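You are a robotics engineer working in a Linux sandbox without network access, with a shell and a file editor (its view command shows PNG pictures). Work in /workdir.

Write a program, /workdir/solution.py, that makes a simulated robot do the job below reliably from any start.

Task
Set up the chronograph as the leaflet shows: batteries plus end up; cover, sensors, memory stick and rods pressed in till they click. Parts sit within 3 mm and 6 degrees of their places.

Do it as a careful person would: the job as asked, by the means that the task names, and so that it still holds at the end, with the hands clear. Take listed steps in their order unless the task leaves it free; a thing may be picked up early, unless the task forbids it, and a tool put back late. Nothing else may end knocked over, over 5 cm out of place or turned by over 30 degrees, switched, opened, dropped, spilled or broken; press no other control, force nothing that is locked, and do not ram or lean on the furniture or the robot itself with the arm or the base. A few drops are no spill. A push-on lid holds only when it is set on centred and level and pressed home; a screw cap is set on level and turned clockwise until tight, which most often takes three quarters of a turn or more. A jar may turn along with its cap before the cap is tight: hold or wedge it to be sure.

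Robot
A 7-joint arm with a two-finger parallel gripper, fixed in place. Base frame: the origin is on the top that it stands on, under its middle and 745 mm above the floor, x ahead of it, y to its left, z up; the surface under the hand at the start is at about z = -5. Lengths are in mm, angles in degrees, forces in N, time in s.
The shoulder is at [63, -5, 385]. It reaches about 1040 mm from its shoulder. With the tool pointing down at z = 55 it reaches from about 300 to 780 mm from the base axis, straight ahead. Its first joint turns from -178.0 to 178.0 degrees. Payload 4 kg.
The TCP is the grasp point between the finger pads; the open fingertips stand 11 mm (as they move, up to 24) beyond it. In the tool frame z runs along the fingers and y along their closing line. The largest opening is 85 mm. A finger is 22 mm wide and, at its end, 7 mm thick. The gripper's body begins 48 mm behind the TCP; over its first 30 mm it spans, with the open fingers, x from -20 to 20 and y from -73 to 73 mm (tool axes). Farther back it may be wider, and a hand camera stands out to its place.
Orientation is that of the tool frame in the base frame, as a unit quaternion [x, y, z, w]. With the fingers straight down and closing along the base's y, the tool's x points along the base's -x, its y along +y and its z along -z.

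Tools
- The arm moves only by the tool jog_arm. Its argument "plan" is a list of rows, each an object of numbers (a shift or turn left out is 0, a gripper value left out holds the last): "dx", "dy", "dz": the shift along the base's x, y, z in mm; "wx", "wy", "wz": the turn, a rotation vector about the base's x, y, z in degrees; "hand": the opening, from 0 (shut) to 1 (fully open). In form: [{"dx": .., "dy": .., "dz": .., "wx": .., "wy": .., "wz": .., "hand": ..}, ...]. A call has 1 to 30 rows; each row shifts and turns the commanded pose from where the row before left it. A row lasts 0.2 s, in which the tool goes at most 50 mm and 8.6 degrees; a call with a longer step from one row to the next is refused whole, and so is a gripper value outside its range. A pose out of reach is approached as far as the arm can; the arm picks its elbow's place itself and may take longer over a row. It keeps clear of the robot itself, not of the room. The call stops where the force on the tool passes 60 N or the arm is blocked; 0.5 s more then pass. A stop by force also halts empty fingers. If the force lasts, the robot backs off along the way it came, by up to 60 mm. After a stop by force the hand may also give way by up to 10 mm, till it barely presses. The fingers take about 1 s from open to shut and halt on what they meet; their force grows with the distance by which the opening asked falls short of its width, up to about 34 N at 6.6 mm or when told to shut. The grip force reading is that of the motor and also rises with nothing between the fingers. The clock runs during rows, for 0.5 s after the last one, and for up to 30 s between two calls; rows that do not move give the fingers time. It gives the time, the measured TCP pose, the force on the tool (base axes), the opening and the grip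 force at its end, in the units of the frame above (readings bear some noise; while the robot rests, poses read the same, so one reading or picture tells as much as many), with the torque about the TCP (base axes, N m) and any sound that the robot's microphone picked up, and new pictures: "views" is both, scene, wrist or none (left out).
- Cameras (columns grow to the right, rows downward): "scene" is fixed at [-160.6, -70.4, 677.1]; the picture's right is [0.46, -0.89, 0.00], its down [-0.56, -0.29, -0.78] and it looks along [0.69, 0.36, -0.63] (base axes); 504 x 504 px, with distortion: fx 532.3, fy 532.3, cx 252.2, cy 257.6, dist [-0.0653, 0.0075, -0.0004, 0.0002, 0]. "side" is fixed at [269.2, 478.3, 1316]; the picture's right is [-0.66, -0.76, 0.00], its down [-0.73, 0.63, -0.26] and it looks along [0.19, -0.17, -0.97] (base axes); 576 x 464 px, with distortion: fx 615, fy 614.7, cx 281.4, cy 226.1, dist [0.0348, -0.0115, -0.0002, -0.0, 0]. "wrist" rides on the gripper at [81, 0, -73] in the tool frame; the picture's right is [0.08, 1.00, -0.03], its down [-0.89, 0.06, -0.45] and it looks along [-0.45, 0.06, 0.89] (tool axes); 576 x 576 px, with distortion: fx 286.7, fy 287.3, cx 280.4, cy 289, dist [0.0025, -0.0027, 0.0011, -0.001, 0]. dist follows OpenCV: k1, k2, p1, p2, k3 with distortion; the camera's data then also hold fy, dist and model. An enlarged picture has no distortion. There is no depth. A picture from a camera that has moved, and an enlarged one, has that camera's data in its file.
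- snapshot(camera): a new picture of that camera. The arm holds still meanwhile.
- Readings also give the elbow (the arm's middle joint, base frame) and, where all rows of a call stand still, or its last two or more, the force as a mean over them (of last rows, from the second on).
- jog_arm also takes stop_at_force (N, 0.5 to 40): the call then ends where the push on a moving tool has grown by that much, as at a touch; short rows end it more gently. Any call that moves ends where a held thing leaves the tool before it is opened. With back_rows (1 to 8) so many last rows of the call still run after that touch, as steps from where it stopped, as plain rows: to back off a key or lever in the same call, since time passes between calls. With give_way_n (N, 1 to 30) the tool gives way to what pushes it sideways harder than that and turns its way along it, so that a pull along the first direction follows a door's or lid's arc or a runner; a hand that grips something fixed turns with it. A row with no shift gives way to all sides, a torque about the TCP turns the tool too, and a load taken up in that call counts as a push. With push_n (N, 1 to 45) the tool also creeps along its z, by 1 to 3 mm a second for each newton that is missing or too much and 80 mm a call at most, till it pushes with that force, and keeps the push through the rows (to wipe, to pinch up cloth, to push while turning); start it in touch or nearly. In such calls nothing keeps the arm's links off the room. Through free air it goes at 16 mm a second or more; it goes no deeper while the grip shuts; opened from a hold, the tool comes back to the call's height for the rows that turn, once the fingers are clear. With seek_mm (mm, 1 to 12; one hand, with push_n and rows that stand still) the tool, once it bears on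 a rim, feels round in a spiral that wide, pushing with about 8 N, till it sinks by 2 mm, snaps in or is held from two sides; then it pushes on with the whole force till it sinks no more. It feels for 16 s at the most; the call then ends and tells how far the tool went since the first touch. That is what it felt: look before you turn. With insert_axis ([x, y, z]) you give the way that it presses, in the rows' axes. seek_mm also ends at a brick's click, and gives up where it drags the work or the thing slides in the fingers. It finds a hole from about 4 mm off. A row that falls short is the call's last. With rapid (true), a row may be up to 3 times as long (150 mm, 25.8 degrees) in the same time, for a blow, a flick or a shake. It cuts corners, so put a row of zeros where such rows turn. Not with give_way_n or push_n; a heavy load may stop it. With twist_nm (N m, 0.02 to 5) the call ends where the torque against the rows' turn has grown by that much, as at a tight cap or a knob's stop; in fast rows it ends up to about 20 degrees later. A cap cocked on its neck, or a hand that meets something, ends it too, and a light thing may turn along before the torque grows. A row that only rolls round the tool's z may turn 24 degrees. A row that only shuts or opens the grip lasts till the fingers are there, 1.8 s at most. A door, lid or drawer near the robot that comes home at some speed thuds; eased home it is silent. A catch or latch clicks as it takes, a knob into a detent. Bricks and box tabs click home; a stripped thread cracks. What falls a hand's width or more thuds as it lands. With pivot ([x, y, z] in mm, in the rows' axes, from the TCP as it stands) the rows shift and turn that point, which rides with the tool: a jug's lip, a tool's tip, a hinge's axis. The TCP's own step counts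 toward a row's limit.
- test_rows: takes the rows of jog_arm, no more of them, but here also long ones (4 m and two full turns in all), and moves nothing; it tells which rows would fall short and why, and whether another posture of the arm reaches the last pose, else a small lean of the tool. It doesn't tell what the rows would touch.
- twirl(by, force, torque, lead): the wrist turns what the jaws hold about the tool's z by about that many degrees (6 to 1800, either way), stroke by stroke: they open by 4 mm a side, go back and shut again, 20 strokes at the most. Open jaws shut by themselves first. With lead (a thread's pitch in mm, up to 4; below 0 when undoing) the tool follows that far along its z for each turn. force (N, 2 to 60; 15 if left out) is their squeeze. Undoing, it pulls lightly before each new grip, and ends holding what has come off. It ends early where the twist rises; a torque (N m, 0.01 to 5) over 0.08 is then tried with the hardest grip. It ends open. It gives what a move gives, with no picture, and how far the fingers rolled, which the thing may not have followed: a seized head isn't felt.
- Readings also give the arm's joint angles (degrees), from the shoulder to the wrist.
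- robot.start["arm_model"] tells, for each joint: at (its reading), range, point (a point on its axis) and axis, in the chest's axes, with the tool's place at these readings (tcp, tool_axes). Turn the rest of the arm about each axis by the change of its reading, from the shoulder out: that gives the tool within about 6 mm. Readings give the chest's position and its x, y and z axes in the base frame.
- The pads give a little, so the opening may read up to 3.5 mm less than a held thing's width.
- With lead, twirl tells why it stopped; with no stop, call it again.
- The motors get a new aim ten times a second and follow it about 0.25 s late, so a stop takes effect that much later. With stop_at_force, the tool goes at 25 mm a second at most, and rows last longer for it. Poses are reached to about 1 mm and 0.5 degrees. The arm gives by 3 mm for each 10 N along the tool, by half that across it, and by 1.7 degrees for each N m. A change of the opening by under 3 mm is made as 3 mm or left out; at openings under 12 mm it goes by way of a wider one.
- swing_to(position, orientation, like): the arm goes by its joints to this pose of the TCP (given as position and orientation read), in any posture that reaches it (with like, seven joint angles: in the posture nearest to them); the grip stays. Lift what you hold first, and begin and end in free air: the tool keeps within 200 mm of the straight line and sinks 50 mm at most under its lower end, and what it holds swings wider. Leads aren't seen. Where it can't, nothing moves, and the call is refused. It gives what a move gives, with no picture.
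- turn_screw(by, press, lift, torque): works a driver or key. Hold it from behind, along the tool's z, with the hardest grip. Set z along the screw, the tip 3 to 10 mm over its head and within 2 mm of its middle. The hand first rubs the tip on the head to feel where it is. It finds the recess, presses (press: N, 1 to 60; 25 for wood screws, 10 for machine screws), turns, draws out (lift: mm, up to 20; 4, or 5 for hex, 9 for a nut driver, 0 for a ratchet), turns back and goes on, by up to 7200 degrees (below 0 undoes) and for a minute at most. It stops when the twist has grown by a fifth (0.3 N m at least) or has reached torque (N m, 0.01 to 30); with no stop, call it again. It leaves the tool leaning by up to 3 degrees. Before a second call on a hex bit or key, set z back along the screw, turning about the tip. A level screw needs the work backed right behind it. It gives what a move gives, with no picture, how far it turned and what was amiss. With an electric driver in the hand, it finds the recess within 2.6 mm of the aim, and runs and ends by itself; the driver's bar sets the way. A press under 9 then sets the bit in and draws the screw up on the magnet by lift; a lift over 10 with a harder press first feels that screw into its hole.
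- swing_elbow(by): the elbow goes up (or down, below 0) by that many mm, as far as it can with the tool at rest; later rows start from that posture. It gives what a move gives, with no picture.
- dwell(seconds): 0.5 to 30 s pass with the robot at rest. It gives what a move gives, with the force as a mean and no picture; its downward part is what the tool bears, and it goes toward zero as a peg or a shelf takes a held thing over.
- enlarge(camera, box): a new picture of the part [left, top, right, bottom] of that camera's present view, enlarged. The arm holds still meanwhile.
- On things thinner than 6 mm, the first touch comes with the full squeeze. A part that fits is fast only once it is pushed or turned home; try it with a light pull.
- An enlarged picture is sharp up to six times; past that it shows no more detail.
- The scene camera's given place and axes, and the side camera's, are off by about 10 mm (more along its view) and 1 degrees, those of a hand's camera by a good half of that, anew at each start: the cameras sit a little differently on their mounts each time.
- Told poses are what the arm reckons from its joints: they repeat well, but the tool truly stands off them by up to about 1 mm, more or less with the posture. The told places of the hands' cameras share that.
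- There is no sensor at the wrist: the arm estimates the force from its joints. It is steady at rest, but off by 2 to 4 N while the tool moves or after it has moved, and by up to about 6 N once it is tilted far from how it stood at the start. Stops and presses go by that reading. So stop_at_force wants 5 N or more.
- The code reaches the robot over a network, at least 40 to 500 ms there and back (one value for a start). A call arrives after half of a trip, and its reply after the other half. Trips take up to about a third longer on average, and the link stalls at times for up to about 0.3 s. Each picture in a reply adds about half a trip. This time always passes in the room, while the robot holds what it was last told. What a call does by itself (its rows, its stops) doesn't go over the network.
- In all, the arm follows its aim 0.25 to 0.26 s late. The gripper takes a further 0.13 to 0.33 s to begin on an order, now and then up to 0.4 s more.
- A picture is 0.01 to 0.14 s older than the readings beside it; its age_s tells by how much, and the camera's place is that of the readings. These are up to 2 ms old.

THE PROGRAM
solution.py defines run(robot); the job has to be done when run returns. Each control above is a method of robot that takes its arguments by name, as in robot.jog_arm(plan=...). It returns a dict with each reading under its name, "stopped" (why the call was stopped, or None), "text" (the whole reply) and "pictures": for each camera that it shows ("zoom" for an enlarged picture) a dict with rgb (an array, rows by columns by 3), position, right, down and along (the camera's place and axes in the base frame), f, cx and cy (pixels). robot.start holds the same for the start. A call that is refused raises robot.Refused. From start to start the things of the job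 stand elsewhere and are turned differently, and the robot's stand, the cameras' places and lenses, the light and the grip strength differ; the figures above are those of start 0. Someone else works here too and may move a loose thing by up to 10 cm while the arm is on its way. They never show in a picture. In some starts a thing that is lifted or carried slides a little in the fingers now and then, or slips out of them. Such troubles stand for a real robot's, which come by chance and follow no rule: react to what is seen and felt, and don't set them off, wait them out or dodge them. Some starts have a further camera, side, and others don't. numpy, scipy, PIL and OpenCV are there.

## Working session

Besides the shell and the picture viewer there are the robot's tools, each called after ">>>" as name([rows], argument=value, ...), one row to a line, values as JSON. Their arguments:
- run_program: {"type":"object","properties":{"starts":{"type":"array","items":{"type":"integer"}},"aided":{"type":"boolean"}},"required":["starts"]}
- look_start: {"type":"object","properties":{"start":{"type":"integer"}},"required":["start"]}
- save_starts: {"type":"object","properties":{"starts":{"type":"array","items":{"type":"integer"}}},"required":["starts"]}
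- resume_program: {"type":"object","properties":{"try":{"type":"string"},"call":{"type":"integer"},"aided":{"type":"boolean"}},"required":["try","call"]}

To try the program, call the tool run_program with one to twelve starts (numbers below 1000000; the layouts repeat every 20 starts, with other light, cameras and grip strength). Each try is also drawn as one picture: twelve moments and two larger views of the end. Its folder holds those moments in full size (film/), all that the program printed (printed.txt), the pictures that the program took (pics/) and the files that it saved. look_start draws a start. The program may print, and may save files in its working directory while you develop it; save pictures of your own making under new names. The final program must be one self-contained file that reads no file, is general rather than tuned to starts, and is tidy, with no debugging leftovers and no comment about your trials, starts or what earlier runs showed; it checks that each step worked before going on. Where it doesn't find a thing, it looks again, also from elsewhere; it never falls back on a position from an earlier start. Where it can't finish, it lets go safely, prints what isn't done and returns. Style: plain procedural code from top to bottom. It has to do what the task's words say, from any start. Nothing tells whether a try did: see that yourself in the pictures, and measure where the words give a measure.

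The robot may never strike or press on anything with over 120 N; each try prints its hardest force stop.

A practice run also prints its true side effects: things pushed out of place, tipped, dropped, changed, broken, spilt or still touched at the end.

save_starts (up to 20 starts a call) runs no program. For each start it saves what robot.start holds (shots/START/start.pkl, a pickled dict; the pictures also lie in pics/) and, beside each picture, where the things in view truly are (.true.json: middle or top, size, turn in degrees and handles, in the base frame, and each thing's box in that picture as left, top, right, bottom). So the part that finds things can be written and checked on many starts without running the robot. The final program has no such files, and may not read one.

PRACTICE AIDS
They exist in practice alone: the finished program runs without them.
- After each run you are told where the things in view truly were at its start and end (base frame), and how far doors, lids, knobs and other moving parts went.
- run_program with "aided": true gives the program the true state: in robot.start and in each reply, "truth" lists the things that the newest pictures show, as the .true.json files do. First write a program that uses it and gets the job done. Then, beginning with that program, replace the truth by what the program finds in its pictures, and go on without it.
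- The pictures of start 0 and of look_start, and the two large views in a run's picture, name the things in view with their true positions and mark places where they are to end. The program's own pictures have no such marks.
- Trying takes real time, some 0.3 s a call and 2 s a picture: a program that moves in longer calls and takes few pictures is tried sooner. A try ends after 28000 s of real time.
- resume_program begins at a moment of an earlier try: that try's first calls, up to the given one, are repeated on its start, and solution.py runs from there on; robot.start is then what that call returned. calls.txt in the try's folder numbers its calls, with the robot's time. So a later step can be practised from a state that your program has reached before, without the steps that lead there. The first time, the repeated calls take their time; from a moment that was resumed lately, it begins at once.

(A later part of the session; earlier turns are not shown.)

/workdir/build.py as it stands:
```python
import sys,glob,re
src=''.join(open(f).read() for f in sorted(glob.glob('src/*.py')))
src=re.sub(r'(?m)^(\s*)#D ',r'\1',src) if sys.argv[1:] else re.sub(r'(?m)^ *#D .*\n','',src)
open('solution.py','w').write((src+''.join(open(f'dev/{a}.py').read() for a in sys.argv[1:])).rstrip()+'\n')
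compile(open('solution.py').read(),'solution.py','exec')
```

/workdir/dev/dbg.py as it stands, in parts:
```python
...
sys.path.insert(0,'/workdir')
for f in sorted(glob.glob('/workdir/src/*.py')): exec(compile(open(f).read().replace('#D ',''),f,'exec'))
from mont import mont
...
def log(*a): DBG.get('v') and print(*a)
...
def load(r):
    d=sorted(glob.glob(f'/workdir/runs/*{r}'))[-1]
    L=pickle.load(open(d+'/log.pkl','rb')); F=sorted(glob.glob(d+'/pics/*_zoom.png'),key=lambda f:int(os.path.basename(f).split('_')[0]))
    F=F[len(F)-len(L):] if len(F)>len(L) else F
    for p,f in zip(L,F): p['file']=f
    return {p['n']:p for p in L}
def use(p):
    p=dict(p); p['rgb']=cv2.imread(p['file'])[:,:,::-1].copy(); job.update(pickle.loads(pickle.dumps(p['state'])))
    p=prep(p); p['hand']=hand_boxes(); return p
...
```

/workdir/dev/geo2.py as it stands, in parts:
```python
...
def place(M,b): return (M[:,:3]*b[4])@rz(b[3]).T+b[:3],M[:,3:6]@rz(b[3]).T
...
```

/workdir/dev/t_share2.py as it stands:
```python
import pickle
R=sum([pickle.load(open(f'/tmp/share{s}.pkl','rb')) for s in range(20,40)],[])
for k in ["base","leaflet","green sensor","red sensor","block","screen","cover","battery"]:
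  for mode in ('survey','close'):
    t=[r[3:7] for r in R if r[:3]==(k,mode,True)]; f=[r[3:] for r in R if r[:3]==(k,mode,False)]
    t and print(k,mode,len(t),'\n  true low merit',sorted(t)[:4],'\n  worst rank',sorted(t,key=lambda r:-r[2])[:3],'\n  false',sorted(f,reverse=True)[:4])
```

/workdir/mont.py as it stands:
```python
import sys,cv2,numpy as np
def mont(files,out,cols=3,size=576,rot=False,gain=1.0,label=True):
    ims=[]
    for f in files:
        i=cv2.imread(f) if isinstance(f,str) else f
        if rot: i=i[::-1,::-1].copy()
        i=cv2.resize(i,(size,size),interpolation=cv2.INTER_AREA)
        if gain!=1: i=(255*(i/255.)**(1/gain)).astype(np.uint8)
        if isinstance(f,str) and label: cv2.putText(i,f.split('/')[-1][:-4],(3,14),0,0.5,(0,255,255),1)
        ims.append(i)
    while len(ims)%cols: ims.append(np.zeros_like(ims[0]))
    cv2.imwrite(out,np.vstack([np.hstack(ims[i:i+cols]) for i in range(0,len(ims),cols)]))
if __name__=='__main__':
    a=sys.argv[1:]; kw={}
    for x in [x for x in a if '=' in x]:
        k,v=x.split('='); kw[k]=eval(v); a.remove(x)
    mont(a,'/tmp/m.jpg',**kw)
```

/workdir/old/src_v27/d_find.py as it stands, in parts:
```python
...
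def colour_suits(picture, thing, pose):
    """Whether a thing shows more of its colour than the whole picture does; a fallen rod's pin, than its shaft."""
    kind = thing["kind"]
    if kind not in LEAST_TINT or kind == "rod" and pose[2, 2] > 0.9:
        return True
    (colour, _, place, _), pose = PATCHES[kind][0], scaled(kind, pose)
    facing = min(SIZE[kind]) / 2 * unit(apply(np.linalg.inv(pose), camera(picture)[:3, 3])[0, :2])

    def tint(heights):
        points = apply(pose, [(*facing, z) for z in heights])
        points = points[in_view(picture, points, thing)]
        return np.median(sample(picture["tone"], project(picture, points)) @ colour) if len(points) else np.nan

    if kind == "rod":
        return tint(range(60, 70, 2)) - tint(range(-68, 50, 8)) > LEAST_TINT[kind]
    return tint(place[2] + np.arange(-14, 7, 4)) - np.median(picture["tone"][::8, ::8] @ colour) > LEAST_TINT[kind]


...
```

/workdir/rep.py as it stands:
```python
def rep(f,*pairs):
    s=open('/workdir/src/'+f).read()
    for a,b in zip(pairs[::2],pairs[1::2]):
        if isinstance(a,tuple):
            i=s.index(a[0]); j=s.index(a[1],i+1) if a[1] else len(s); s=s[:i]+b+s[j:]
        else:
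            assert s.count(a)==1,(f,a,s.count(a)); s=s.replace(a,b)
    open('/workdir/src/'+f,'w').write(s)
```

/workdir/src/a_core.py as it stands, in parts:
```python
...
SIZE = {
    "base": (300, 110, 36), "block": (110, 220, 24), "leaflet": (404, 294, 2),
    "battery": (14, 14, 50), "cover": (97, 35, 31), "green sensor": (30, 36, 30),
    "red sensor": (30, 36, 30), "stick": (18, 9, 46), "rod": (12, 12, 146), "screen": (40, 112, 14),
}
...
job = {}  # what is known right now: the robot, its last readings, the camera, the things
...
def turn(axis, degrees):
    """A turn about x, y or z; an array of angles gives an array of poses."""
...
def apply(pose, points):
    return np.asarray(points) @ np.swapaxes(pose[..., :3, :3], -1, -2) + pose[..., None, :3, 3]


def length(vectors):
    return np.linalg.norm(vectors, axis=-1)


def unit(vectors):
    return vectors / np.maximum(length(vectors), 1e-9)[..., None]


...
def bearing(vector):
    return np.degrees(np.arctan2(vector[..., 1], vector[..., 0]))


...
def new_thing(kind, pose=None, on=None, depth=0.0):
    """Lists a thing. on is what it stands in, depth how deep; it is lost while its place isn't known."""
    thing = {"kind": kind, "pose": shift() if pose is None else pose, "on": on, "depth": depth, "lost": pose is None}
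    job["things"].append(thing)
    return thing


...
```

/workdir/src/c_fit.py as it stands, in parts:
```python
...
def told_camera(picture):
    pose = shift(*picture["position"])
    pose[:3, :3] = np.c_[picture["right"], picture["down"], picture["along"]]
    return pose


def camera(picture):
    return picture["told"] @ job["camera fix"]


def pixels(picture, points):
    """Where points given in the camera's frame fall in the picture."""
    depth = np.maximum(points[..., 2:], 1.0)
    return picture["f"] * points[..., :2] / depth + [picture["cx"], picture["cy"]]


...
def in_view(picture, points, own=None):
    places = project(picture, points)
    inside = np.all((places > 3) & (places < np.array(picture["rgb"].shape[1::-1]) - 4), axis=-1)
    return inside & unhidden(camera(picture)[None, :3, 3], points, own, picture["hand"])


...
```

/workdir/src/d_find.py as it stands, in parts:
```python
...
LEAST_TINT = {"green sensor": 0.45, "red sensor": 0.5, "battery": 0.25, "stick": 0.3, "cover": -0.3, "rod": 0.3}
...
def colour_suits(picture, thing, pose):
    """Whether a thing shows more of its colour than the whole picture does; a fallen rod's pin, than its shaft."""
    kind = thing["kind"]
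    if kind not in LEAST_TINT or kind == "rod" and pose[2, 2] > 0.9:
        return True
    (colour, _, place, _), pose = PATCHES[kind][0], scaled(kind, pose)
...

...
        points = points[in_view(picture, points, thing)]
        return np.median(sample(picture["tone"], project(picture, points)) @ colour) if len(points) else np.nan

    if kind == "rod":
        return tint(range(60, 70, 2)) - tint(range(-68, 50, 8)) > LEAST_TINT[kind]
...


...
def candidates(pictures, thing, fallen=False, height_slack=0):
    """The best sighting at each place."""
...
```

```bash
cd /workdir && diff -rq src old/src_v27; python3 - <<'E'
from rep import rep
rep('d_find.py',('    facing = min(SIZE[kind]) / 2 * unit(','        points = points[in_view(picture, points, thing)]'),'''    facing = bearing(apply(np.linalg.inv(pose), camera(picture)[:3, 3])[0])

    def tint(heights, aside=0):
        points = apply(pose @ turn("z", facing + aside), [(min(SIZE[kind]) / 2, 0, z) for z in heights])
''',
'''    return tint(place[2] + np.arange(-14, 7, 4)) - np.median(picture["tone"][::8, ::8] @ colour) > LEAST_TINT[kind]
''','''    least = np.median(picture["tone"][::8, ::8] @ colour) + LEAST_TINT[kind]
    return any(tint(place[2] + np.arange(-14, 7, 4), aside) > least for aside in (0, -50, 50))
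''')
E
python3 dev/t_clean.py 034_start75 'green sensor' '[421,-368,10]' | head -10; time bash par.sh dev/t_share.py; python3 dev/t_share2.py | grep -A3 'sensor\|cover\|battery' | grep -v 'worst rank\|^--'
```

```text
1.0589202811941774 -5.135617881841052 [289.94 135.27  13.92]
candidates green sensor 18 [(np.float64(0.49), [421, -368, 11]), (np.float64(0.17), [404, 582, 11]), (np.float64(0.14), [391, 718, 11]), (np.float64(0.1), [404, 626, 11])]
4 [407.36 225.28] [(0, 0.56)]
    0.5 [ 421.34 -367.62   10.  ] True True
5 [120.   225.21] [(0, 0.56)]
    0.47 [ 421.21 -367.55   10.  ] True True
8 [444.16 477.55] [(0, 0.46)]
    0.49 [ 420.97 -367.8    10.  ] True True
9 [156.7  477.84] [(0, 0.46)]
    0.53 [ 420.92 -367.9    10.  ] True True
green sensor survey 20 
  true low merit [(0.29, 0.94, 0, 23), (0.47, 1.0, 0, 27), (0.48, 1.0, 0, 24), (0.53, 1.0, 0, 30)] 
  false [(0.22, 1.0, 2, 34, [-193, 490]), (0.22, 1.0, 1, 34, [-65, 461]), (0.21, 1.0, 2, 28, [-261, 317]), (0.21, 1.0, 1, 26, [-321, 395])]
green sensor close 21 
  true low merit [(0.36, 1.0, 0, 26), (0.41, 1.0, 0, 36), (0.46, 1.0, 0, 20), (0.48, 1.0, 0, 24)] 
  false []
red sensor survey 20 
  true low merit [(0.42, 1.0, 0, 23), (0.47, 1.0, 0, 24), (0.47, 1.0, 0, 35), (0.53, 1.0, 0, 30)] 
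  false [(0.21, 0.61, 1, 29, [84, 198]), (0.2, 1.0, 4, 37, [-228, 535]), (0.2, 1.0, 1, 34, [-42, 543]), (0.2, 1.0, 1, 23, [211, 223])]
red sensor close 20 
  true low merit [(0.42, 1.0, 0, 28), (0.44, 1.0, 0, 33), (0.49, 1.0, 0, 35), (0.49, 1.0, 0, 36)] 
  false []
cover survey 20 
  true low merit [(0.42, 1.0, 0, 26), (0.45, 1.0, 0, 36), (0.49, 1.0, 0, 35), (0.5, 0.93, 0, 33)] 
  false [(0.38, 0.53, 1, 33, [-273, 259]), (0.35, 1.0, 1, 23, [85, 477]), (0.35, 0.97, 2, 22, [-343, 547]), (0.35, 0.69, 1, 29, [-427, 81])]
cover close 20 
  true low merit [(0.4, 1.0, 0, 27), (0.43, 1.0, 0, 26), (0.45, 1.0, 0, 34), (0.45, 1.0, 0, 37)] 
  false []
battery survey 57 
  true low merit [(0.25, 1.0, 2, 23), (0.25, 1.0, 2, 35), (0.26, 1.0, 1, 36), (0.27, 0.78, 2, 28)] 
  false [(0.36, 1.0, 1, 38, [36, 341]), (0.35, 0.59, 1, 35, [338, 346]), (0.3, 1.0, 3, 20, [74, 305]), (0.28, 1.0, 3, 39, [135, 274])]
battery close 71 
  true low merit [(0.09, 1.0, 1, 33), (0.3, 1.0, 0, 30), (0.36, 0.5, 1, 31), (0.36, 1.0, 0, 33)] 
  false [(0.12, 1.0, 1, 33, [708, 179]), (0.12, 1.0, 1, 27, [814, 304]), (0.12, 0.42, 2, 31, [442, -228]), (0.11, 1.0, 2, 35, [208, -404])]
real	6m49.579s
user	13m27.896s
sys	0m1.956s
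```

```bash
cd /workdir && cat > dev/t_bead.py <<'E'
exec(open('/workdir/dev/dbg.py').read())
out=[]
for d in sorted(glob.glob('/workdir/runs/0[23]*/log.pkl')+glob.glob('/workdir/runs/01[79]*/log.pkl'))[int(sys.argv[1])::2]:
    r=d.split('/')[-2]; L=load(r); ring=[t['centre'] for p in L.values() for t in p['truth'] or () if t['name']=='reducer ring']
    if not ring: continue
    at=np.array(ring[0],float); c=[]
    for n,p in L.items():
        if n<36: continue
        v=apply(np.linalg.inv(told_camera(p)@p['state']['camera fix']),at)[0]; u=pixels(p,v); dens=p['f']/max(v[2],1)
        if v[2]>50 and dens>2.0 and u.min()>12*dens and u.max()<2*p['cx']-12*dens: c.append((dens,n))
    for dens,n in sorted(c,reverse=True)[:4]:
        pic=use(L[n]); job['slopes']={}; th=new_thing('battery')
        if in_view(pic,at[None])[0]: out.append((max([round(float(m),2) for m,P,_ in candidates([pic],th) if length(P[:2,3]-at[:2])<40]+[0]),round(float(dens),1),r,n))
print(len(out),sorted(out,reverse=True)[:12],sorted(o[1] for o in out)[-10:])
E
export OMP_NUM_THREADS=1 OPENBLAS_NUM_THREADS=1; (python3 dev/t_bead.py 0 & python3 dev/t_bead.py 1; wait); cat dev/t_lie.py
```

```text
17 [(0.09, 4.4, '019_start28', 60), (0.09, 3.4, '017_start24', 197), (0, 4.5, '023_start58', 58), (0, 4.5, '023_start58', 56), (0, 4.3, '022_start36', 65), (0, 4.3, '022_start36', 62), (0, 3.5, '031_start43', 788), (0, 3.2, '031_start43', 608), (0, 2.9, '019_start26', 551), (0, 2.9, '017_start24', 201), (0, 2.8, '023_start40', 430), (0, 2.7, '017_start24', 211)] [2.9, 2.9, 3.2, 3.4, 3.5, 4.3, 4.3, 4.4, 4.5, 4.5]
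17 [(0.17, 2.8, '027_start56', 900), (0.17, 2.8, '027_start56', 891), (0.17, 2.4, '022_start37', 937), (0.16, 2.5, '022_start37', 941), (0.11, 2.5, '022_start37', 931), (0.09, 2.7, '027_start56', 803), (0.09, 2.0, '019_start29', 331), (0.08, 2.5, '021_start33', 172), (0, 4.5, '030_start44', 54), (0, 3.9, '027_start56', 62), (0, 3.6, '019_start27', 293), (0, 3.2, '021_start33', 716)] [2.5, 2.7, 2.7, 2.7, 2.8, 2.8, 3.2, 3.6, 3.9, 4.5]
# lie_of on logged pin_down pictures against truth: python3 dev/t_lie.py KIND|all RUN ...
exec(open('/workdir/dev/dbg.py').read())
import re,time
for r in sys.argv[2:]:
    L=load(r); d=sorted(glob.glob(f'/workdir/runs/*{r}'))[-1]; ns=[]; out=[]; last=None
    for l in open(d+'/log.txt'):
        m=re.match(r'  #(\d+) pic look_at/pin_down',l)
        if m: ns.append(int(m[1]))
        if l.startswith('lie_of'):
            kind=re.match(r'lie_of ([a-z ]+) ',l)[1]; these,ns=ns,[]
            if sys.argv[1]!='all' and kind not in sys.argv[1].split(',') or not these: continue
            P=[use(L[n]) for n in these]
            parts=[t for t in job['things'] if t['kind']==kind and not t['on']]
            aim=at_height(P[0],(288,288),job['table']+10)
            part=min(parts,key=lambda t:(not t['lost'],length(t['pose'][:3,3]-aim)))
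            T=[t for p in P for t in p['truth'] if NAMES.get(t['name'])==kind and vacant(part,shift(*t['centre'])) and np.all(np.abs(project(P[0],np.array(t['centre'],float))-288)<260)]
            key=(kind,T and T[0]['tilt'],T and T[0]['centre'][2],part['lost'])
            if key==last and kind=='cover': continue
            last=key
            m,pose=lie_of(P,part,part["pose"]); t=min(T,key=lambda t:length(t['centre']-pose[:3,3]),default=None)
            out.append('%s#%d %.2f '%(kind[:3],these[-1],m)+('none' if t is None else 'e%.0f t%d/%d'%(length(t['centre']-pose[:3,3]),np.degrees(np.arccos(np.clip(pose[2,2],-1,1))),t['tilt'])))
    print(r,' | '.join(out),flush=True)
```

```bash
cd /workdir && cp -r src old/src_v28; export OMP_NUM_THREADS=1 OPENBLAS_NUM_THREADS=1; (timeout 560 python3 dev/t_lie.py all 031_start45 027_start49 024_start41 026_start48 & timeout 560 python3 dev/t_lie.py all 027_start46 022_start34 024_start54 023_start42; wait)
```

```text
031_start45 bat#83 0.43 e1 t90/90 | bat#89 0.46 e1 t90/90 | bat#111 0.34 e1 t90/90 | bat#142 0.46 e1 t0/0 | bat#191 0.38 e2 t90/90 | bat#197 0.37 e2 t90/90 | rod#221 0.08 e96 t0/0 | rod#244 0.40 e2 t0/0 | rod#269 0.08 e99 t4/0 | bat#278 0.50 e2 t0/0 | bat#300 0.55 e2 t0/0 | bat#326 0.42 e2 t90/90 | bat#353 0.42 e2 t0/0 | cov#420 0.53 e2 t1/0 | gre#479 0.54 e2 t0/0 | gre#485 0.55 e2 t0/0 | sti#579 0.36 none | sti#585 0.51 e2 t90/90
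027_start49 bat#82 0.00 none | bat#90 0.36 e1 t90/90 | bat#112 0.49 e1 t0/0 | bat#146 0.52 e1 t0/0 | gre#279 0.00 none | gre#287 0.39 e1 t90/90 | gre#314 0.58 e1 t0/0 | red#370 0.48 e9 t90/160 | red#376 0.56 e10 t179/160 | red#398 0.53 e0 t180/179 | red#420 0.45 e0 t90/90 | red#449 0.60 e1 t0/0 | sti#511 0.51 e1 t0/0 | rod#639 0.40 e0 t0/0 | rod#645 0.38 e0 t0/0 | rod#706 0.12 none | rod#712 0.10 none | rod#718 0.26 e0 t0/0 | rod#724 0.43 e1 t0/0
027_start46 bat#89 0.00 none | bat#97 0.45 e2 t90/90 | bat#120 0.40 e2 t90/90 | bat#133 0.40 e1 t90/90 | bat#164 0.41 e2 t0/0 | bat#205 0.41 e2 t90/90 | bat#211 0.41 e3 t90/90 | bat#238 0.47 e2 t0/0 | bat#287 0.00 none | bat#295 0.42 e1 t90/90 | bat#325 0.43 e2 t0/0 | cov#373 0.53 e3 t90/90 | cov#442 0.60 e2 t90/90 | cov#532 0.66 e1 t0/0 | red#607 0.57 e2 t0/0 | red#615 0.58 e2 t0/0 | sti#678 0.20 e3 t91/90 | rod#704 0.12 none | rod#710 0.07 none | rod#737 0.04 none | rod#743 0.05 none | rod#749 0.04 none | rod#755 0.20 none | rod#761 0.29 e2 t0/0 | rod#767 0.36 e2 t0/0 | rod#815 0.55 e2 t90/90 | rod#913 0.13 none | rod#919 0.05 none | rod#925 0.05 none | rod#931 0.05 none | rod#947 0.08 none | rod#953 0.36 e2 t0/0
024_start41 rod#264 0.40 e1 t0/0
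026_start48 bat#69 0.47 none | bat#75 0.50 e1 t0/0 | bat#113 0.49 e1 t0/0 | bat#119 0.45 e1 t0/0 | cov#209 0.58 e1 t0/0 | scr#514 0.64 e0 t0/0 | scr#520 0.65 e0 t0/0 | scr#535 0.60 e1 t0/0 | scr#542 0.63 e1 t0/0
022_start34 bat#115 0.43 e1 t0/0 | bat#163 0.00 none | bat#171 0.50 e0 t0/0 | cov#219 0.17 none | cov#225 0.36 e2 t0/0 | gre#259 0.45 e1 t0/0 | red#316 0.43 e1 t180/90 | red#322 0.37 e2 t180/90 | red#350 0.38 e1 t180/90 | red#371 0.00 none | red#381 0.41 e1 t90/90 | red#413 0.47 e1 t0/0 | sti#478 0.01 none | sti#502 0.37 e0 t90/90 | sti#524 0.00 none | sti#532 0.36 e1 t90/90 | rod#624 0.27 none | rod#630 0.26 e0 t0/0 | rod#639 0.34 e0 t0/0 | rod#732 0.42 none | rod#752 0.47 e1 t90/90 | rod#823 0.08 none | rod#829 0.04 none | rod#838 0.09 none | rod#858 0.50 e0 t90/90 | rod#864 0.49 e1 t90/90 | scr#928 0.14 none | scr#934 0.16 none | scr#940 0.19 none | scr#946 0.14 none | scr#952 0.18 none | scr#958 0.14 none | scr#964 0.20 none | scr#970 0.15 none | scr#976 0.18 none | scr#982 0.14 none | scr#988 0.12 none
024_start54 rod#281 0.41 e1 t0/0
023_start42 cov#168 0.67 e0 t0/0
```

```bash
cd /workdir && sed -i "s#glob.glob('/workdir/src/\*.py')#glob.glob(os.environ.get('SRC','/workdir/src')+'/*.py')#" dev/dbg.py && export OMP_NUM_THREADS=1 OPENBLAS_NUM_THREADS=1 SRC=/workdir/old/src_v26b; (timeout 560 python3 dev/t_lie.py 'stick,red sensor' 031_start45 027_start49 027_start46 & timeout 560 python3 dev/t_lie.py 'red sensor,rod' 022_start34; wait); unset SRC; python3 build.py; awk 'length>120' solution.py | wc -l; grep -c '#D\|DBG\|log(' solution.py; grep -n 'log(' solution.py
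```

```text
031_start45 sti#579 0.36 none | sti#585 0.51 e2 t90/90
027_start49 red#370 0.48 e9 t90/160 | red#376 0.56 e10 t179/160 | red#398 0.53 e0 t180/179 | red#420 0.45 e0 t90/90 | red#449 0.60 e1 t0/0 | sti#511 0.51 e1 t0/0
027_start46 red#607 0.57 e2 t0/0 | red#615 0.58 e2 t0/0 | sti#678 0.20 e3 t91/90
022_start34 red#316 0.43 e1 t180/90 | red#322 0.37 e2 t180/90 | red#350 0.38 e1 t180/90 | red#371 0.00 none | red#381 0.41 e1 t90/90 | red#413 0.47 e1 t0/0 | rod#624 0.27 none | rod#630 0.26 e0 t0/0 | rod#639 0.34 e0 t0/0 | rod#732 0.42 e1 t90/90 | rod#752 0.47 e1 t90/90 | rod#823 0.08 e120 t108/90 | rod#829 0.04 e157 t0/90 | rod#838 0.09 e34 t72/90 | rod#858 0.50 e0 t90/90 | rod#864 0.49 e1 t90/90
0
2
510:                   tone=np.log(picture["rgb"].astype(np.float32) + 14))
533:    blur = 1.5 ** max(0, round(np.log(max(blur, 1.0)) / np.log(1.5)))
```

>>> run_program(starts=[80,81,82,83,84,85,86,88,89,92,95,98])

```text
start 80: the program ran to its end; ended at 1174 s after 452 calls; force stops 0; side effects: none; picture: runs/035_start80/film.png
truly, at the start (base frame, mm): chronograph base middle [267.0, 292.0, 14.0], turned 176.0 degrees; battery middle [706.0, 165.0, 19.0], turned 74.0 degrees; battery middle [349.0, 390.0, 19.0], turned -4.0 degrees; battery middle [609.0, 463.0, 19.0], turned 88.0 degrees; light screen middle [467.0, 222.0, 1.0], turned -15.0 degrees; light screen middle [540.0, 292.0, 1.0], turned 18.0 degrees; green sensor middle [551.0, 439.0, 9.0], turned -145.0 degrees; red sensor middle [657.0, 488.0, 9.0], turned -161.0 degrees; battery cover middle [323.0, 121.0, 10.0], turned -31.0 degrees; memory stick middle [708.0, 260.0, 28.0], turned -170.0 degrees; screen rod middle [656.0, 247.0, 69.0], turned -86.0 degrees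; screen rod middle [643.0, 299.0, 69.0], turned 61.0 degrees; screen rod middle [630.0, 351.0, 69.0], turned 41.0 degrees; screen rod middle [617.0, 402.0, 69.0], turned 86.0 degrees; chronograph leaflet middle [382.0, 567.0, 124.0], turned 4.0 degrees; reducer ring middle [73.0, 301.0, 4.0], turned -123.0 degrees
truly, at the end (base frame, mm): chronograph base middle [267.0, 292.0, 14.0], turned 176.0 degrees; battery middle [266.0, 271.0, 31.0], turned 55.0 degrees; battery middle [296.0, 269.0, 31.0], turned -68.0 degrees; battery middle [237.0, 273.0, 31.0], turned -170.0 degrees; light screen middle [379.0, 286.0, 139.0], turned -3.0 degrees; light screen middle [157.0, 300.0, 139.0], turned -4.0 degrees; green sensor middle [379.0, 285.0, 31.0], turned 176.0 degrees; red sensor middle [156.0, 299.0, 31.0], turned -4.0 degrees; battery cover middle [266.0, 271.0, 45.0], turned -4.0 degrees; memory stick middle [216.0, 325.0, 41.0], turned -4.0 degrees; screen rod middle [381.0, 322.0, 77.0], turned -73.0 degrees; screen rod middle [376.0, 248.0, 77.0], turned 28.0 degrees; screen rod middle [159.0, 336.0, 77.0], turned 38.0 degrees; screen rod middle [154.0, 263.0, 77.0], turned 53.0 degrees; chronograph leaflet middle [382.0, 567.0, 124.0], turned 4.0 degrees; reducer ring middle [73.0, 301.0, 4.0], turned -123.0 degrees
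truly, parts that move: blind slat turns from -2 (shut) to 82 (open) degrees: 0 at the start, 0 to 0 on the way, 0 at the end
The chronograph is set up.

start 81: the program ran to its end; ended at 1104 s after 443 calls; force stops 0; side effects: none; picture: runs/035_start81/film.png
truly, at the start (base frame, mm): chronograph base middle [285.0, 271.0, 10.0], turned -7.0 degrees; battery middle [596.0, -50.0, 15.0], turned 135.0 degrees; battery middle [533.0, 240.0, 15.0], turned -144.0 degrees; battery middle [519.0, 194.0, 15.0], turned -136.0 degrees; light screen middle [456.0, 355.0, -3.0], turned 95.0 degrees; light screen middle [598.0, 236.0, -3.0], turned -170.0 degrees; green sensor middle [847.0, 316.0, 5.0], turned -68.0 degrees; red sensor middle [677.0, 353.0, 5.0], turned -108.0 degrees; battery cover middle [392.0, 109.0, 5.0], turned 39.0 degrees; memory stick middle [755.0, 132.0, 25.0], turned -177.0 degrees; screen rod middle [700.0, 129.0, 66.0], turned 144.0 degrees; screen rod middle [697.0, 183.0, 66.0], turned 113.0 degrees; screen rod middle [694.0, 237.0, 66.0], turned -61.0 degrees; screen rod middle [690.0, 291.0, 66.0], turned 50.0 degrees; chronograph parts block middle [723.0, 211.0, 2.0], turned 3.0 degrees
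truly, at the end (base frame, mm): chronograph base middle [288.0, 273.0, 10.0], turned -7.0 degrees; battery middle [262.0, 299.0, 27.0], turned -173.0 degrees; battery middle [291.0, 295.0, 27.0], turned 163.0 degrees; battery middle [320.0, 291.0, 27.0], turned -174.0 degrees; light screen middle [400.0, 260.0, 136.0], turned 173.0 degrees; light screen middle [176.0, 287.0, 136.0], turned 173.0 degrees; green sensor middle [176.0, 287.0, 28.0], turned 173.0 degrees; red sensor middle [400.0, 259.0, 28.0], turned -7.0 degrees; battery cover middle [290.0, 295.0, 41.0], turned -7.0 degrees; memory stick middle [338.0, 238.0, 36.0], turned -7.0 degrees; screen rod middle [404.0, 296.0, 74.0], turned 162.0 degrees; screen rod middle [395.0, 222.0, 74.0], turned 88.0 degrees; screen rod middle [180.0, 324.0, 74.0], turned -57.0 degrees; screen rod middle [171.0, 250.0, 74.0], turned 43.0 degrees; reducer ring middle [91.0, 302.0, -1.0], turned -76.0 degrees; chronograph leaflet middle [417.0, 514.0, 116.0], turned -2.0 degrees
truly, parts that move: blind slat turns from -2 (shut) to 82 (open) degrees: 0 at the start, 0 to 0 on the way, 0 at the end
The chronograph is set up.

start 82: the program did not end by itself; ended at 45 s after 27 calls; force stops 0; side effects: none; picture: runs/035_start82/film.png
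truly, at the start (base frame, mm): chronograph base middle [327.0, 184.0, 18.0], turned -31.0 degrees; battery middle [782.0, -133.0, 22.0], turned 141.0 degrees; battery middle [661.0, -71.0, 22.0], turned 5.0 degrees; battery middle [445.0, -30.0, 22.0], turned -27.0 degrees; light screen middle [581.0, 113.0, 5.0], turned 48.0 degrees; light screen middle [486.0, -50.0, 5.0], turned -46.0 degrees; green sensor middle [609.0, -12.0, 13.0], turned 139.0 degrees; red sensor middle [674.0, -266.0, 13.0], turned -5.0 degrees; battery cover middle [179.0, -13.0, 13.0], turned -84.0 degrees; memory stick middle [555.0, -290.0, 31.0], turned 155.0 degrees; screen rod middle [507.0, -267.0, 71.0], turned 75.0 degrees; screen rod middle [529.0, -221.0, 71.0], turned 145.0 degrees; screen rod middle [551.0, -174.0, 71.0], turned -28.0 degrees; screen rod middle [573.0, -128.0, 71.0], turned 72.0 degrees; chronograph leaflet middle [596.0, 272.0, 125.0], turned -33.0 degrees
truly, at the end (base frame, mm): chronograph base middle [327.0, 184.0, 18.0], turned -31.0 degrees; battery middle [782.0, -133.0, 22.0], turned 141.0 degrees; battery middle [661.0, -71.0, 22.0], turned 5.0 degrees; battery middle [445.0, -30.0, 22.0], turned -27.0 degrees; light screen middle [581.0, 113.0, 5.0], turned 48.0 degrees; light screen middle [486.0, -50.0, 5.0], turned -46.0 degrees; green sensor middle [609.0, -12.0, 13.0], turned 139.0 degrees; red sensor middle [674.0, -266.0, 13.0], turned -5.0 degrees; battery cover middle [179.0, -13.0, 13.0], turned -84.0 degrees; memory stick middle [555.0, -290.0, 31.0], turned 155.0 degrees; screen rod middle [507.0, -267.0, 71.0], turned 75.0 degrees; screen rod middle [529.0, -221.0, 71.0], turned 145.0 degrees; screen rod middle [551.0, -174.0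, 71.0], turned -28.0 degrees; screen rod middle [573.0, -128.0, 71.0], turned 72.0 degrees; reducer ring middle [117.0, 249.0, 8.0], turned -153.0 degrees; red paddle middle [98.0, 155.0, 3.0], turned 19.0 degrees
truly, parts that move: blind slat turns from -2 (shut) to 82 (open) degrees: 0 at the start, 0 to 0 on the way, 0 at the end

start 83: the program ran to its end; ended at 1168 s after 508 calls; force stops 0; side effects: none; picture: runs/035_start83/film.png
truly, at the start (base frame, mm): chronograph base middle [381.0, 109.0, 16.0], turned -33.0 degrees; battery middle [513.0, -21.0, 21.0], turned 141.0 degrees; battery middle [720.0, -291.0, 21.0], turned -13.0 degrees; battery middle [585.0, -41.0, 21.0], turned -67.0 degrees; light screen middle [778.0, -250.0, 4.0], turned -111.0 degrees; light screen middle [445.0, -217.0, 4.0], turned -33.0 degrees; green sensor middle [776.0, 52.0, 11.0], turned 13.0 degrees; red sensor middle [596.0, -376.0, 11.0], turned -177.0 degrees; battery cover middle [422.0, -78.0, 12.0], turned -71.0 degrees; memory stick middle [658.0, -251.0, 30.0], turned 149.0 degrees; screen rod middle [615.0, -221.0, 70.0], turned -109.0 degrees; screen rod middle [645.0, -178.0, 70.0], turned 28.0 degrees; screen rod middle [675.0, -135.0, 70.0], turned -57.0 degrees; screen rod middle [705.0, -93.0, 70.0], turned 106.0 degrees; blind slat middle [619.0, -685.0, 387.0], turned to 0.0 degrees (shut -2.0, open 82.0); chronograph parts block middle [681.0, -172.0, 8.0], turned -35.0 degrees
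truly, at the end (base frame, mm): chronograph base middle [381.0, 109.0, 16.0], turned -33.0 degrees; battery middle [417.0, 112.0, 32.0], turned 108.0 degrees; battery middle [368.0, 142.0, 32.0], turned 44.0 degrees; battery middle [392.0, 127.0, 32.0], turned -100.0 degrees; light screen middle [290.0, 168.0, 138.0], turned 147.0 degrees; light screen middle [473.0, 50.0, 138.0], turned -32.0 degrees; green sensor middle [289.0, 168.0, 33.0], turned 147.0 degrees; red sensor middle [473.0, 50.0, 33.0], turned 147.0 degrees; battery cover middle [392.0, 127.0, 46.0], turned -33.0 degrees; memory stick middle [410.0, 57.0, 42.0], turned 148.0 degrees; screen rod middle [492.0, 81.0, 78.0], turned -63.0 degrees; screen rod middle [453.0, 20.0, 78.0], turned 0.0 degrees; screen rod middle [309.0, 199.0, 78.0], turned -40.0 degrees; screen rod middle [270.0, 138.0, 78.0], turned 108.0 degrees; chronograph leaflet middle [581.0, 197.0, 125.0], turned -31.0 degrees; reducer ring middle [211.0, 225.0, 6.0], turned -141.0 degrees
truly, parts that move: blind slat turns from -2 (shut) to 82 (open) degrees: 0 at the start, 0 to 0 on the way, 0 at the end
The chronograph is set up.

start 84: the simulator could not run this start; take another

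start 85: the program ran to its end; ended at 1225 s after 513 calls; force stops 0; side effects: none; picture: runs/035_start85/film.png
truly, at the start (base frame, mm): chronograph base middle [137.0, 294.0, 20.0], turned 11.0 degrees; battery middle [392.0, 457.0, 25.0], turned 150.0 degrees; battery middle [658.0, 327.0, 25.0], turned 60.0 degrees; battery middle [406.0, 510.0, 25.0], turned 79.0 degrees; light screen middle [360.0, 324.0, 5.0], turned -18.0 degrees; light screen middle [711.0, 195.0, 5.0], turned -53.0 degrees; green sensor middle [613.0, 503.0, 14.0], turned 67.0 degrees; red sensor middle [329.0, 445.0, 14.0], turned -153.0 degrees; battery cover middle [83.0, 389.0, 14.0], turned 15.0 degrees; memory stick middle [583.0, 257.0, 35.0], turned -170.0 degrees; screen rod middle [524.0, 247.0, 80.0], turned 82.0 degrees; screen rod middle [514.0, 305.0, 80.0], turned -142.0 degrees; screen rod middle [504.0, 363.0, 80.0], turned -73.0 degrees; screen rod middle [495.0, 421.0, 80.0], turned -44.0 degrees; chronograph leaflet middle [236.0, 594.0, 127.0], turned 12.0 degrees; chronograph parts block middle [539.0, 339.0, 10.0], turned 10.0 degrees
truly, at the end (base frame, mm): chronograph base middle [137.0, 294.0, 20.0], turned 11.0 degrees; battery middle [164.0, 323.0, 37.0], turned 101.0 degrees; battery middle [101.0, 311.0, 37.0], turned 116.0 degrees; battery middle [132.0, 318.0, 37.0], turned 46.0 degrees; light screen middle [259.0, 319.0, 157.0], turned 11.0 degrees; light screen middle [16.0, 271.0, 157.0], turned 12.0 degrees; green sensor middle [16.0, 270.0, 38.0], turned 11.0 degrees; red sensor middle [258.0, 318.0, 38.0], turned -169.0 degrees; battery cover middle [133.0, 317.0, 53.0], turned 11.0 degrees; memory stick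 middle [201.0, 274.0, 48.0], turned -169.0 degrees; screen rod middle [250.0, 358.0, 89.0], turned 114.0 degrees; screen rod middle [266.0, 278.0, 89.0], turned -156.0 degrees; screen rod middle [8.0, 310.0, 89.0], turned 19.0 degrees; screen rod middle [24.0, 230.0, 89.0], turned -14.0 degrees; chronograph leaflet middle [236.0, 594.0, 127.0], turned 12.0 degrees; red paddle middle [-52.0, 203.0, 2.0], turned 12.0 degrees
truly, parts that move: blind slat turns from -2 (shut) to 82 (open) degrees: 0 at the start, 0 to 0 on the way, 0 at the end
The chronograph is set up.

start 86: the program ran to its end; ended at 1252 s after 503 calls; force stops 0; side effects: none; picture: runs/035_start86/film.png
truly, at the start (base frame, mm): chronograph base middle [142.0, 277.0, 21.0], turned 172.0 degrees; battery middle [675.0, 268.0, 26.0], turned 77.0 degrees; battery middle [353.0, 350.0, 26.0], turned 38.0 degrees; battery middle [432.0, 339.0, 26.0], turned 62.0 degrees; light screen middle [359.0, 145.0, 6.0], turned -97.0 degrees; light screen middle [434.0, 427.0, 6.0], turned 106.0 degrees; green sensor middle [566.0, 472.0, 15.0], turned -145.0 degrees; red sensor middle [668.0, 82.0, 15.0], turned -118.0 degrees; battery cover middle [158.0, 145.0, 15.0], turned 8.0 degrees; memory stick middle [584.0, 200.0, 36.0], turned -178.0 degrees; screen rod middle [524.0, 197.0, 81.0], turned -133.0 degrees; screen rod middle [521.0, 256.0, 81.0], turned -88.0 degrees; screen rod middle [519.0, 315.0, 81.0], turned -79.0 degrees; screen rod middle [516.0, 373.0, 81.0], turned 3.0 degrees; chronograph leaflet middle [282.0, 558.0, 126.0], turned 5.0 degrees; keeper bar middle [-136.0, 420.0, 4.0], turned 12.0 degrees
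truly, at the end (base frame, mm): chronograph base middle [141.0, 277.0, 21.0], turned 172.0 degrees; battery middle [107.0, 259.0, 39.0], turned 114.0 degrees; battery middle [170.0, 249.0, 39.0], turned -15.0 degrees; battery middle [139.0, 254.0, 39.0], turned -6.0 degrees; light screen middle [264.0, 261.0, 158.0], turned -8.0 degrees; light screen middle [19.0, 294.0, 158.0], turned 172.0 degrees; green sensor middle [263.0, 260.0, 40.0], turned 172.0 degrees; red sensor middle [20.0, 294.0, 40.0], turned -8.0 degrees; battery cover middle [138.0, 254.0, 54.0], turned -8.0 degrees; memory stick middle [87.0, 317.0, 49.0], turned 172.0 degrees; screen rod middle [269.0, 301.0, 90.0], turned -99.0 degrees; screen rod middle [25.0, 334.0, 90.0], turned -9.0 degrees; screen rod middle [257.0, 220.0, 90.0], turned -90.0 degrees; screen rod middle [14.0, 254.0, 90.0], turned 23.0 degrees; reducer ring middle [-89.0, 281.0, 7.0], turned -83.0 degrees; red paddle middle [-73.0, 178.0, 4.0], turned 2.0 degrees
truly, parts that move: blind slat turns from -2 (shut) to 82 (open) degrees: 0 at the start, 0 to 0 on the way, 0 at the end
The chronograph is set up.

start 88: the program ran to its end; ended at 1190 s after 482 calls; force stops 0; side effects: none; picture: runs/035_start88/film.png
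truly, at the start (base frame, mm): chronograph base middle [331.0, 237.0, 19.0], turned -3.0 degrees; battery middle [596.0, 149.0, 24.0], turned -45.0 degrees; battery middle [764.0, 49.0, 24.0], turned 55.0 degrees; battery middle [536.0, 248.0, 24.0], turned -151.0 degrees; light screen middle [530.0, 112.0, 5.0], turned -1.0 degrees; light screen middle [590.0, 17.0, 5.0], turned -11.0 degrees; green sensor middle [722.0, 154.0, 13.0], turned 70.0 degrees; red sensor middle [802.0, -20.0, 13.0], turned 112.0 degrees; battery cover middle [262.0, 110.0, 14.0], turned -24.0 degrees; memory stick middle [685.0, -113.0, 34.0], turned 166.0 degrees; screen rod middle [630.0, -99.0, 76.0], turned 124.0 degrees; screen rod middle [643.0, -45.0, 76.0], turned -93.0 degrees; screen rod middle [657.0, 10.0, 76.0], turned 51.0 degrees; screen rod middle [671.0, 64.0, 76.0], turned 50.0 degrees; chronograph leaflet middle [586.0, 409.0, 130.0], turned -15.0 degrees; chronograph parts block middle [678.0, -25.0, 10.0], turned -14.0 degrees
truly, at the end (base frame, mm): chronograph base middle [331.0, 237.0, 19.0], turned -3.0 degrees; battery middle [332.0, 260.0, 36.0], turned -63.0 degrees; battery middle [302.0, 262.0, 36.0], turned 97.0 degrees; battery middle [363.0, 258.0, 36.0], turned 176.0 degrees; light screen middle [448.0, 230.0, 150.0], turned -3.0 degrees; light screen middle [213.0, 243.0, 150.0], turned -3.0 degrees; green sensor middle [213.0, 244.0, 37.0], turned 177.0 degrees; red sensor middle [448.0, 231.0, 37.0], turned 177.0 degrees; battery cover middle [332.0, 260.0, 50.0], turned -3.0 degrees; memory stick middle [385.0, 203.0, 46.0], turned 177.0 degrees; screen rod middle [450.0, 269.0, 85.0], turned -179.0 degrees; screen rod middle [446.0, 192.0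, 85.0], turned -97.0 degrees; screen rod middle [216.0, 283.0, 85.0], turned 64.0 degrees; screen rod middle [211.0, 205.0, 85.0], turned 76.0 degrees; chronograph leaflet middle [586.0, 409.0, 130.0], turned -15.0 degrees; reducer ring middle [127.0, 270.0, 6.0], turned -122.0 degrees
truly, parts that move: blind slat turns from -2 (shut) to 82 (open) degrees: 0 at the start, 0 to 0 on the way, 0 at the end
The chronograph is set up.

start 89: the simulator could not run this start; take another

start 92: the program ran to its end; ended at 1321 s after 557 calls; force stops 0; side effects: none; picture: runs/035_start92/film.png
truly, at the start (base frame, mm): chronograph base middle [256.0, 266.0, 14.0], turned -8.0 degrees; battery middle [351.0, 152.0, 19.0], turned 54.0 degrees; battery middle [546.0, 352.0, 19.0], turned -149.0 degrees; battery middle [771.0, 279.0, 19.0], turned 47.0 degrees; light screen middle [450.0, 239.0, 0.0], turned -7.0 degrees; light screen middle [526.0, 242.0, 0.0], turned -9.0 degrees; green sensor middle [723.0, -10.0, 8.0], turned -12.0 degrees; red sensor middle [670.0, 27.0, 8.0], turned -85.0 degrees; battery cover middle [353.0, 366.0, 9.0], turned -169.0 degrees; memory stick middle [684.0, 112.0, 29.0], turned -175.0 degrees; screen rod middle [626.0, 107.0, 73.0], turned -124.0 degrees; screen rod middle [621.0, 164.0, 73.0], turned -52.0 degrees; screen rod middle [616.0, 221.0, 73.0], turned 169.0 degrees; screen rod middle [611.0, 277.0, 73.0], turned 59.0 degrees; chronograph parts block middle [647.0, 194.0, 5.0], turned 5.0 degrees; chronograph leaflet middle [471.0, 502.0, 119.0], turned -8.0 degrees
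truly, at the end (base frame, mm): chronograph base middle [256.0, 266.0, 14.0], turned -8.0 degrees; battery middle [260.0, 289.0, 31.0], turned 173.0 degrees; battery middle [229.0, 294.0, 31.0], turned 9.0 degrees; light screen middle [374.0, 250.0, 147.0], turned -8.0 degrees; light screen middle [138.0, 283.0, 147.0], turned -8.0 degrees; green sensor middle [138.0, 283.0, 32.0], turned -7.0 degrees; red sensor middle [374.0, 250.0, 32.0], turned -8.0 degrees; battery cover middle [260.0, 289.0, 46.0], turned 172.0 degrees; memory stick middle [309.0, 227.0, 42.0], turned 173.0 degrees; screen rod middle [380.0, 288.0, 81.0], turned -92.0 degrees; screen rod middle [369.0, 211.0, 81.0], turned -80.0 degrees; screen rod middle [144.0, 322.0, 81.0], turned -159.0 degrees; screen rod middle [133.0, 244.0, 81.0], turned 47.0 degrees; reducer ring middle [61.0, 373.0, 1.0], turned -121.0 degrees; red paddle middle [44.0, 285.0, -2.0], turned -4.0 degrees; keeper bar middle [43.0, 468.0, -2.0], turned 9.0 degrees
truly, parts that move: blind slat turns from -2 (shut) to 82 (open) degrees: 0 at the start, 0 to 0 on the way, 0 at the end
The chronograph is set up.

start 95: the program ran to its end; ended at 1646 s after 619 calls; force stops 0; side effects: none; picture: runs/035_start95/film.png
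truly, at the start (base frame, mm): chronograph base middle [290.0, 135.0, 16.0], turned -87.0 degrees; battery middle [200.0, -368.0, 21.0], turned -30.0 degrees; battery middle [162.0, 31.0, 21.0], turned 120.0 degrees; battery middle [219.0, -399.0, 21.0], turned 131.0 degrees; light screen middle [468.0, -248.0, 2.0], turned -167.0 degrees; light screen middle [336.0, -118.0, 2.0], turned 16.0 degrees; green sensor middle [421.0, -368.0, 10.0], turned 134.0 degrees; red sensor middle [186.0, -39.0, 10.0], turned -45.0 degrees; battery cover middle [403.0, -12.0, 11.0], turned -120.0 degrees; memory stick middle [199.0, -313.0, 32.0], turned 98.0 degrees; screen rod middle [191.0, -255.0, 76.0], turned -105.0 degrees; screen rod middle [248.0, -247.0, 76.0], turned 17.0 degrees; screen rod middle [306.0, -239.0, 76.0], turned 140.0 degrees; screen rod middle [364.0, -230.0, 76.0], turned -73.0 degrees; chronograph leaflet middle [580.0, -1.0, 118.0], turned -83.0 degrees; chronograph parts block middle [281.0, -272.0, 7.0], turned -82.0 degrees
truly, at the end (base frame, mm): chronograph base middle [290.0, 135.0, 16.0], turned -87.0 degrees; battery middle [314.0, 137.0, 34.0], turned 124.0 degrees; battery middle [315.0, 105.0, 34.0], turned 111.0 degrees; battery middle [311.0, 168.0, 34.0], turned -53.0 degrees; light screen middle [283.0, 257.0, 152.0], turned -87.0 degrees; light screen middle [297.0, 14.0, 152.0], turned 93.0 degrees; green sensor middle [283.0, 257.0, 35.0], turned -86.0 degrees; red sensor middle [297.0, 14.0, 35.0], turned -87.0 degrees; battery cover middle [313.0, 136.0, 49.0], turned -87.0 degrees; memory stick middle [262.0, 75.0, 44.0], turned -86.0 degrees; screen rod middle [257.0, 11.0, 85.0], turned 10.0 degrees; screen rod middle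 [338.0, 16.0, 85.0], turned 57.0 degrees; screen rod middle [243.0, 254.0, 85.0], turned -150.0 degrees; screen rod middle [323.0, 259.0, 85.0], turned 13.0 degrees; chronograph leaflet middle [580.0, -1.0, 118.0], turned -83.0 degrees; reducer ring middle [340.0, 347.0, 4.0], turned -176.0 degrees
truly, parts that move: blind slat turns from -2 (shut) to 82 (open) degrees: 0 at the start, 0 to 0 on the way, 0 at the end
The chronograph is set up.

start 98: the program ran to its end; ended at 1134 s after 484 calls; force stops 0; side effects: none; picture: runs/035_start98/film.png
truly, at the start (base frame, mm): chronograph base middle [223.0, 256.0, 20.0], turned 137.0 degrees; battery middle [342.0, 110.0, 24.0], turned 167.0 degrees; battery middle [662.0, -99.0, 24.0], turned 168.0 degrees; battery middle [567.0, -233.0, 24.0], turned 2.0 degrees; light screen middle [423.0, 173.0, 6.0], turned -11.0 degrees; light screen middle [266.0, -5.0, 6.0], turned -28.0 degrees; green sensor middle [401.0, 70.0, 14.0], turned -18.0 degrees; red sensor middle [725.0, 3.0, 14.0], turned -11.0 degrees; battery cover middle [209.0, 73.0, 15.0], turned -15.0 degrees; memory stick middle [523.0, -69.0, 34.0], turned 154.0 degrees; screen rod middle [473.0, -45.0, 76.0], turned -122.0 degrees; screen rod middle [497.0, 5.0, 76.0], turned 107.0 degrees; screen rod middle [521.0, 55.0, 76.0], turned 57.0 degrees; screen rod middle [545.0, 104.0, 76.0], turned -147.0 degrees; chronograph parts block middle [534.0, 17.0, 11.0], turned -26.0 degrees; blind slat middle [508.0, -541.0, 389.0], turned to 0.0 degrees (shut -2.0, open 82.0)
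truly, at the end (base frame, mm): chronograph base middle [223.0, 256.0, 20.0], turned 137.0 degrees; battery middle [208.0, 240.0, 37.0], turned -71.0 degrees; battery middle [186.0, 261.0, 37.0], turned 171.0 degrees; light screen middle [138.0, 336.0, 149.0], turned -43.0 degrees; light screen middle [307.0, 177.0, 149.0], turned -43.0 degrees; green sensor middle [307.0, 177.0, 37.0], turned -43.0 degrees; red sensor middle [139.0, 335.0, 37.0], turned 137.0 degrees; battery cover middle [208.0, 240.0, 51.0], turned 137.0 degrees; memory stick middle [203.0, 316.0, 46.0], turned -43.0 degrees; screen rod middle [113.0, 307.0, 85.0], turned -34.0 degrees; screen rod middle [165.0, 363.0, 85.0], turned 180.0 degrees; screen rod middle [333.0, 204.0, 85.0], turned 70.0 degrees; screen rod middle [281.0, 149.0, 85.0], turned -156.0 degrees; chronograph leaflet middle [479.0, 342.0, 130.0], turned -32.0 degrees; reducer ring middle [34.0, 339.0, 9.0], turned -124.0 degrees; chronograph parts block middle [534.0, 17.0, 11.0], turned -26.0 degrees
truly, parts that move: blind slat turns from -2 (shut) to 82 (open) degrees: 0 at the start, 0 to 0 on the way, 0 at the end
The chronograph is set up.
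```

```bash
cd /workdir; ls -la --time-style=full-iso runs/035_start82 | cut -c20-; ls -la --time-style=full-iso runs/035_start82/pics | tail -5 | cut -c20-; cat runs/035_start82/printed.txt; tail -6 runs/035_start82/calls.txt; for s in 84 89; do ls -la --time-style=full-iso runs/035_start$s runs/035_start$s/pics | cut -c20- | (head -8; echo ...; tail -3); ls runs/035_start$s/pics | wc -l; cat runs/035_start$s/printed.txt; done; for r in 034_start72 034_start78 032_start61 032_start63; do echo $r $(ls runs/$r/pics | wc -l) $(ls runs/$r/pics | tail -1); done; free -m; cat /sys/fs/cgroup/memory.max /sys/fs/cgroup/memory.peak /sys/fs/cgroup/memory.events 2>/dev/null; df -h /workdir /tmp
```

```text
t agent   4096 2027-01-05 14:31:43.549269942 +0000 .
t agent   4096 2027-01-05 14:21:36.071336572 +0000 ..
t agent    475 1970-01-01 00:00:00.000000000 +0000 calls.txt
t agent   4096 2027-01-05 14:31:43.193269927 +0000 film
t agent 757694 1970-01-01 00:00:00.000000000 +0000 film.png
t agent   4096 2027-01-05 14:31:38.605269733 +0000 pics
t agent      0 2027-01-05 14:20:51.047251458 +0000 printed.txt
t agent  81276 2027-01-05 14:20:50.729519421 +0000 solution.py
agent 469014 1970-01-01 00:00:00.000000000 +0000 027_zoom.png
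agent    192 1970-01-01 00:00:00.000000000 +0000 028_zoom.json
agent 481052 1970-01-01 00:00:00.000000000 +0000 028_zoom.png
agent    195 1970-01-01 00:00:00.000000000 +0000 031_zoom.json
agent 395277 1970-01-01 00:00:00.000000000 +0000 031_zoom.png
22 19.9 s swing_to
23 20.0 s enlarge
24 20.1 s enlarge
25 20.3 s enlarge
26 42.1 s swing_to
27 44.5 s enlarge


t agent  4096 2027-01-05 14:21:36.429244334 +0000 .
t agent  4096 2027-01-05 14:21:36.071336572 +0000 ..
t agent  4096 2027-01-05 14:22:01.001245371 +0000 .link
t agent  4096 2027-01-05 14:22:00.996918960 +0000 pics
t agent     0 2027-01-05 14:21:36.253244327 +0000 printed.txt
t agent 81276 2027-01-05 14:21:35.928823830 +0000 solution.py
...
42


t agent  4096 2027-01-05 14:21:36.061244319 +0000 .
t agent  4096 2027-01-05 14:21:36.071336572 +0000 ..
t agent  4096 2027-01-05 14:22:04.553245521 +0000 .link
t agent  4096 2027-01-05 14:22:04.547797760 +0000 pics
t agent     0 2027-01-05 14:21:35.982473708 +0000 printed.txt
t agent 81276 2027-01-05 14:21:35.600784375 +0000 solution.py
...
42
034_start72 52 041_zoom.png
034_start78 42 028_zoom.png
032_start61 62 061_zoom.png
032_start63 62 055_zoom.png
               total        used        free      shared  buff/cache   available
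Mem:            3984         362        3555          13         306        3621
Swap:              0           0           0
Filesystem      Size  Used Avail Use% Mounted on
/dev/vda        252G  7.3G   74G   9% /
/dev/vda        252G  7.3G   74G   9% /
```

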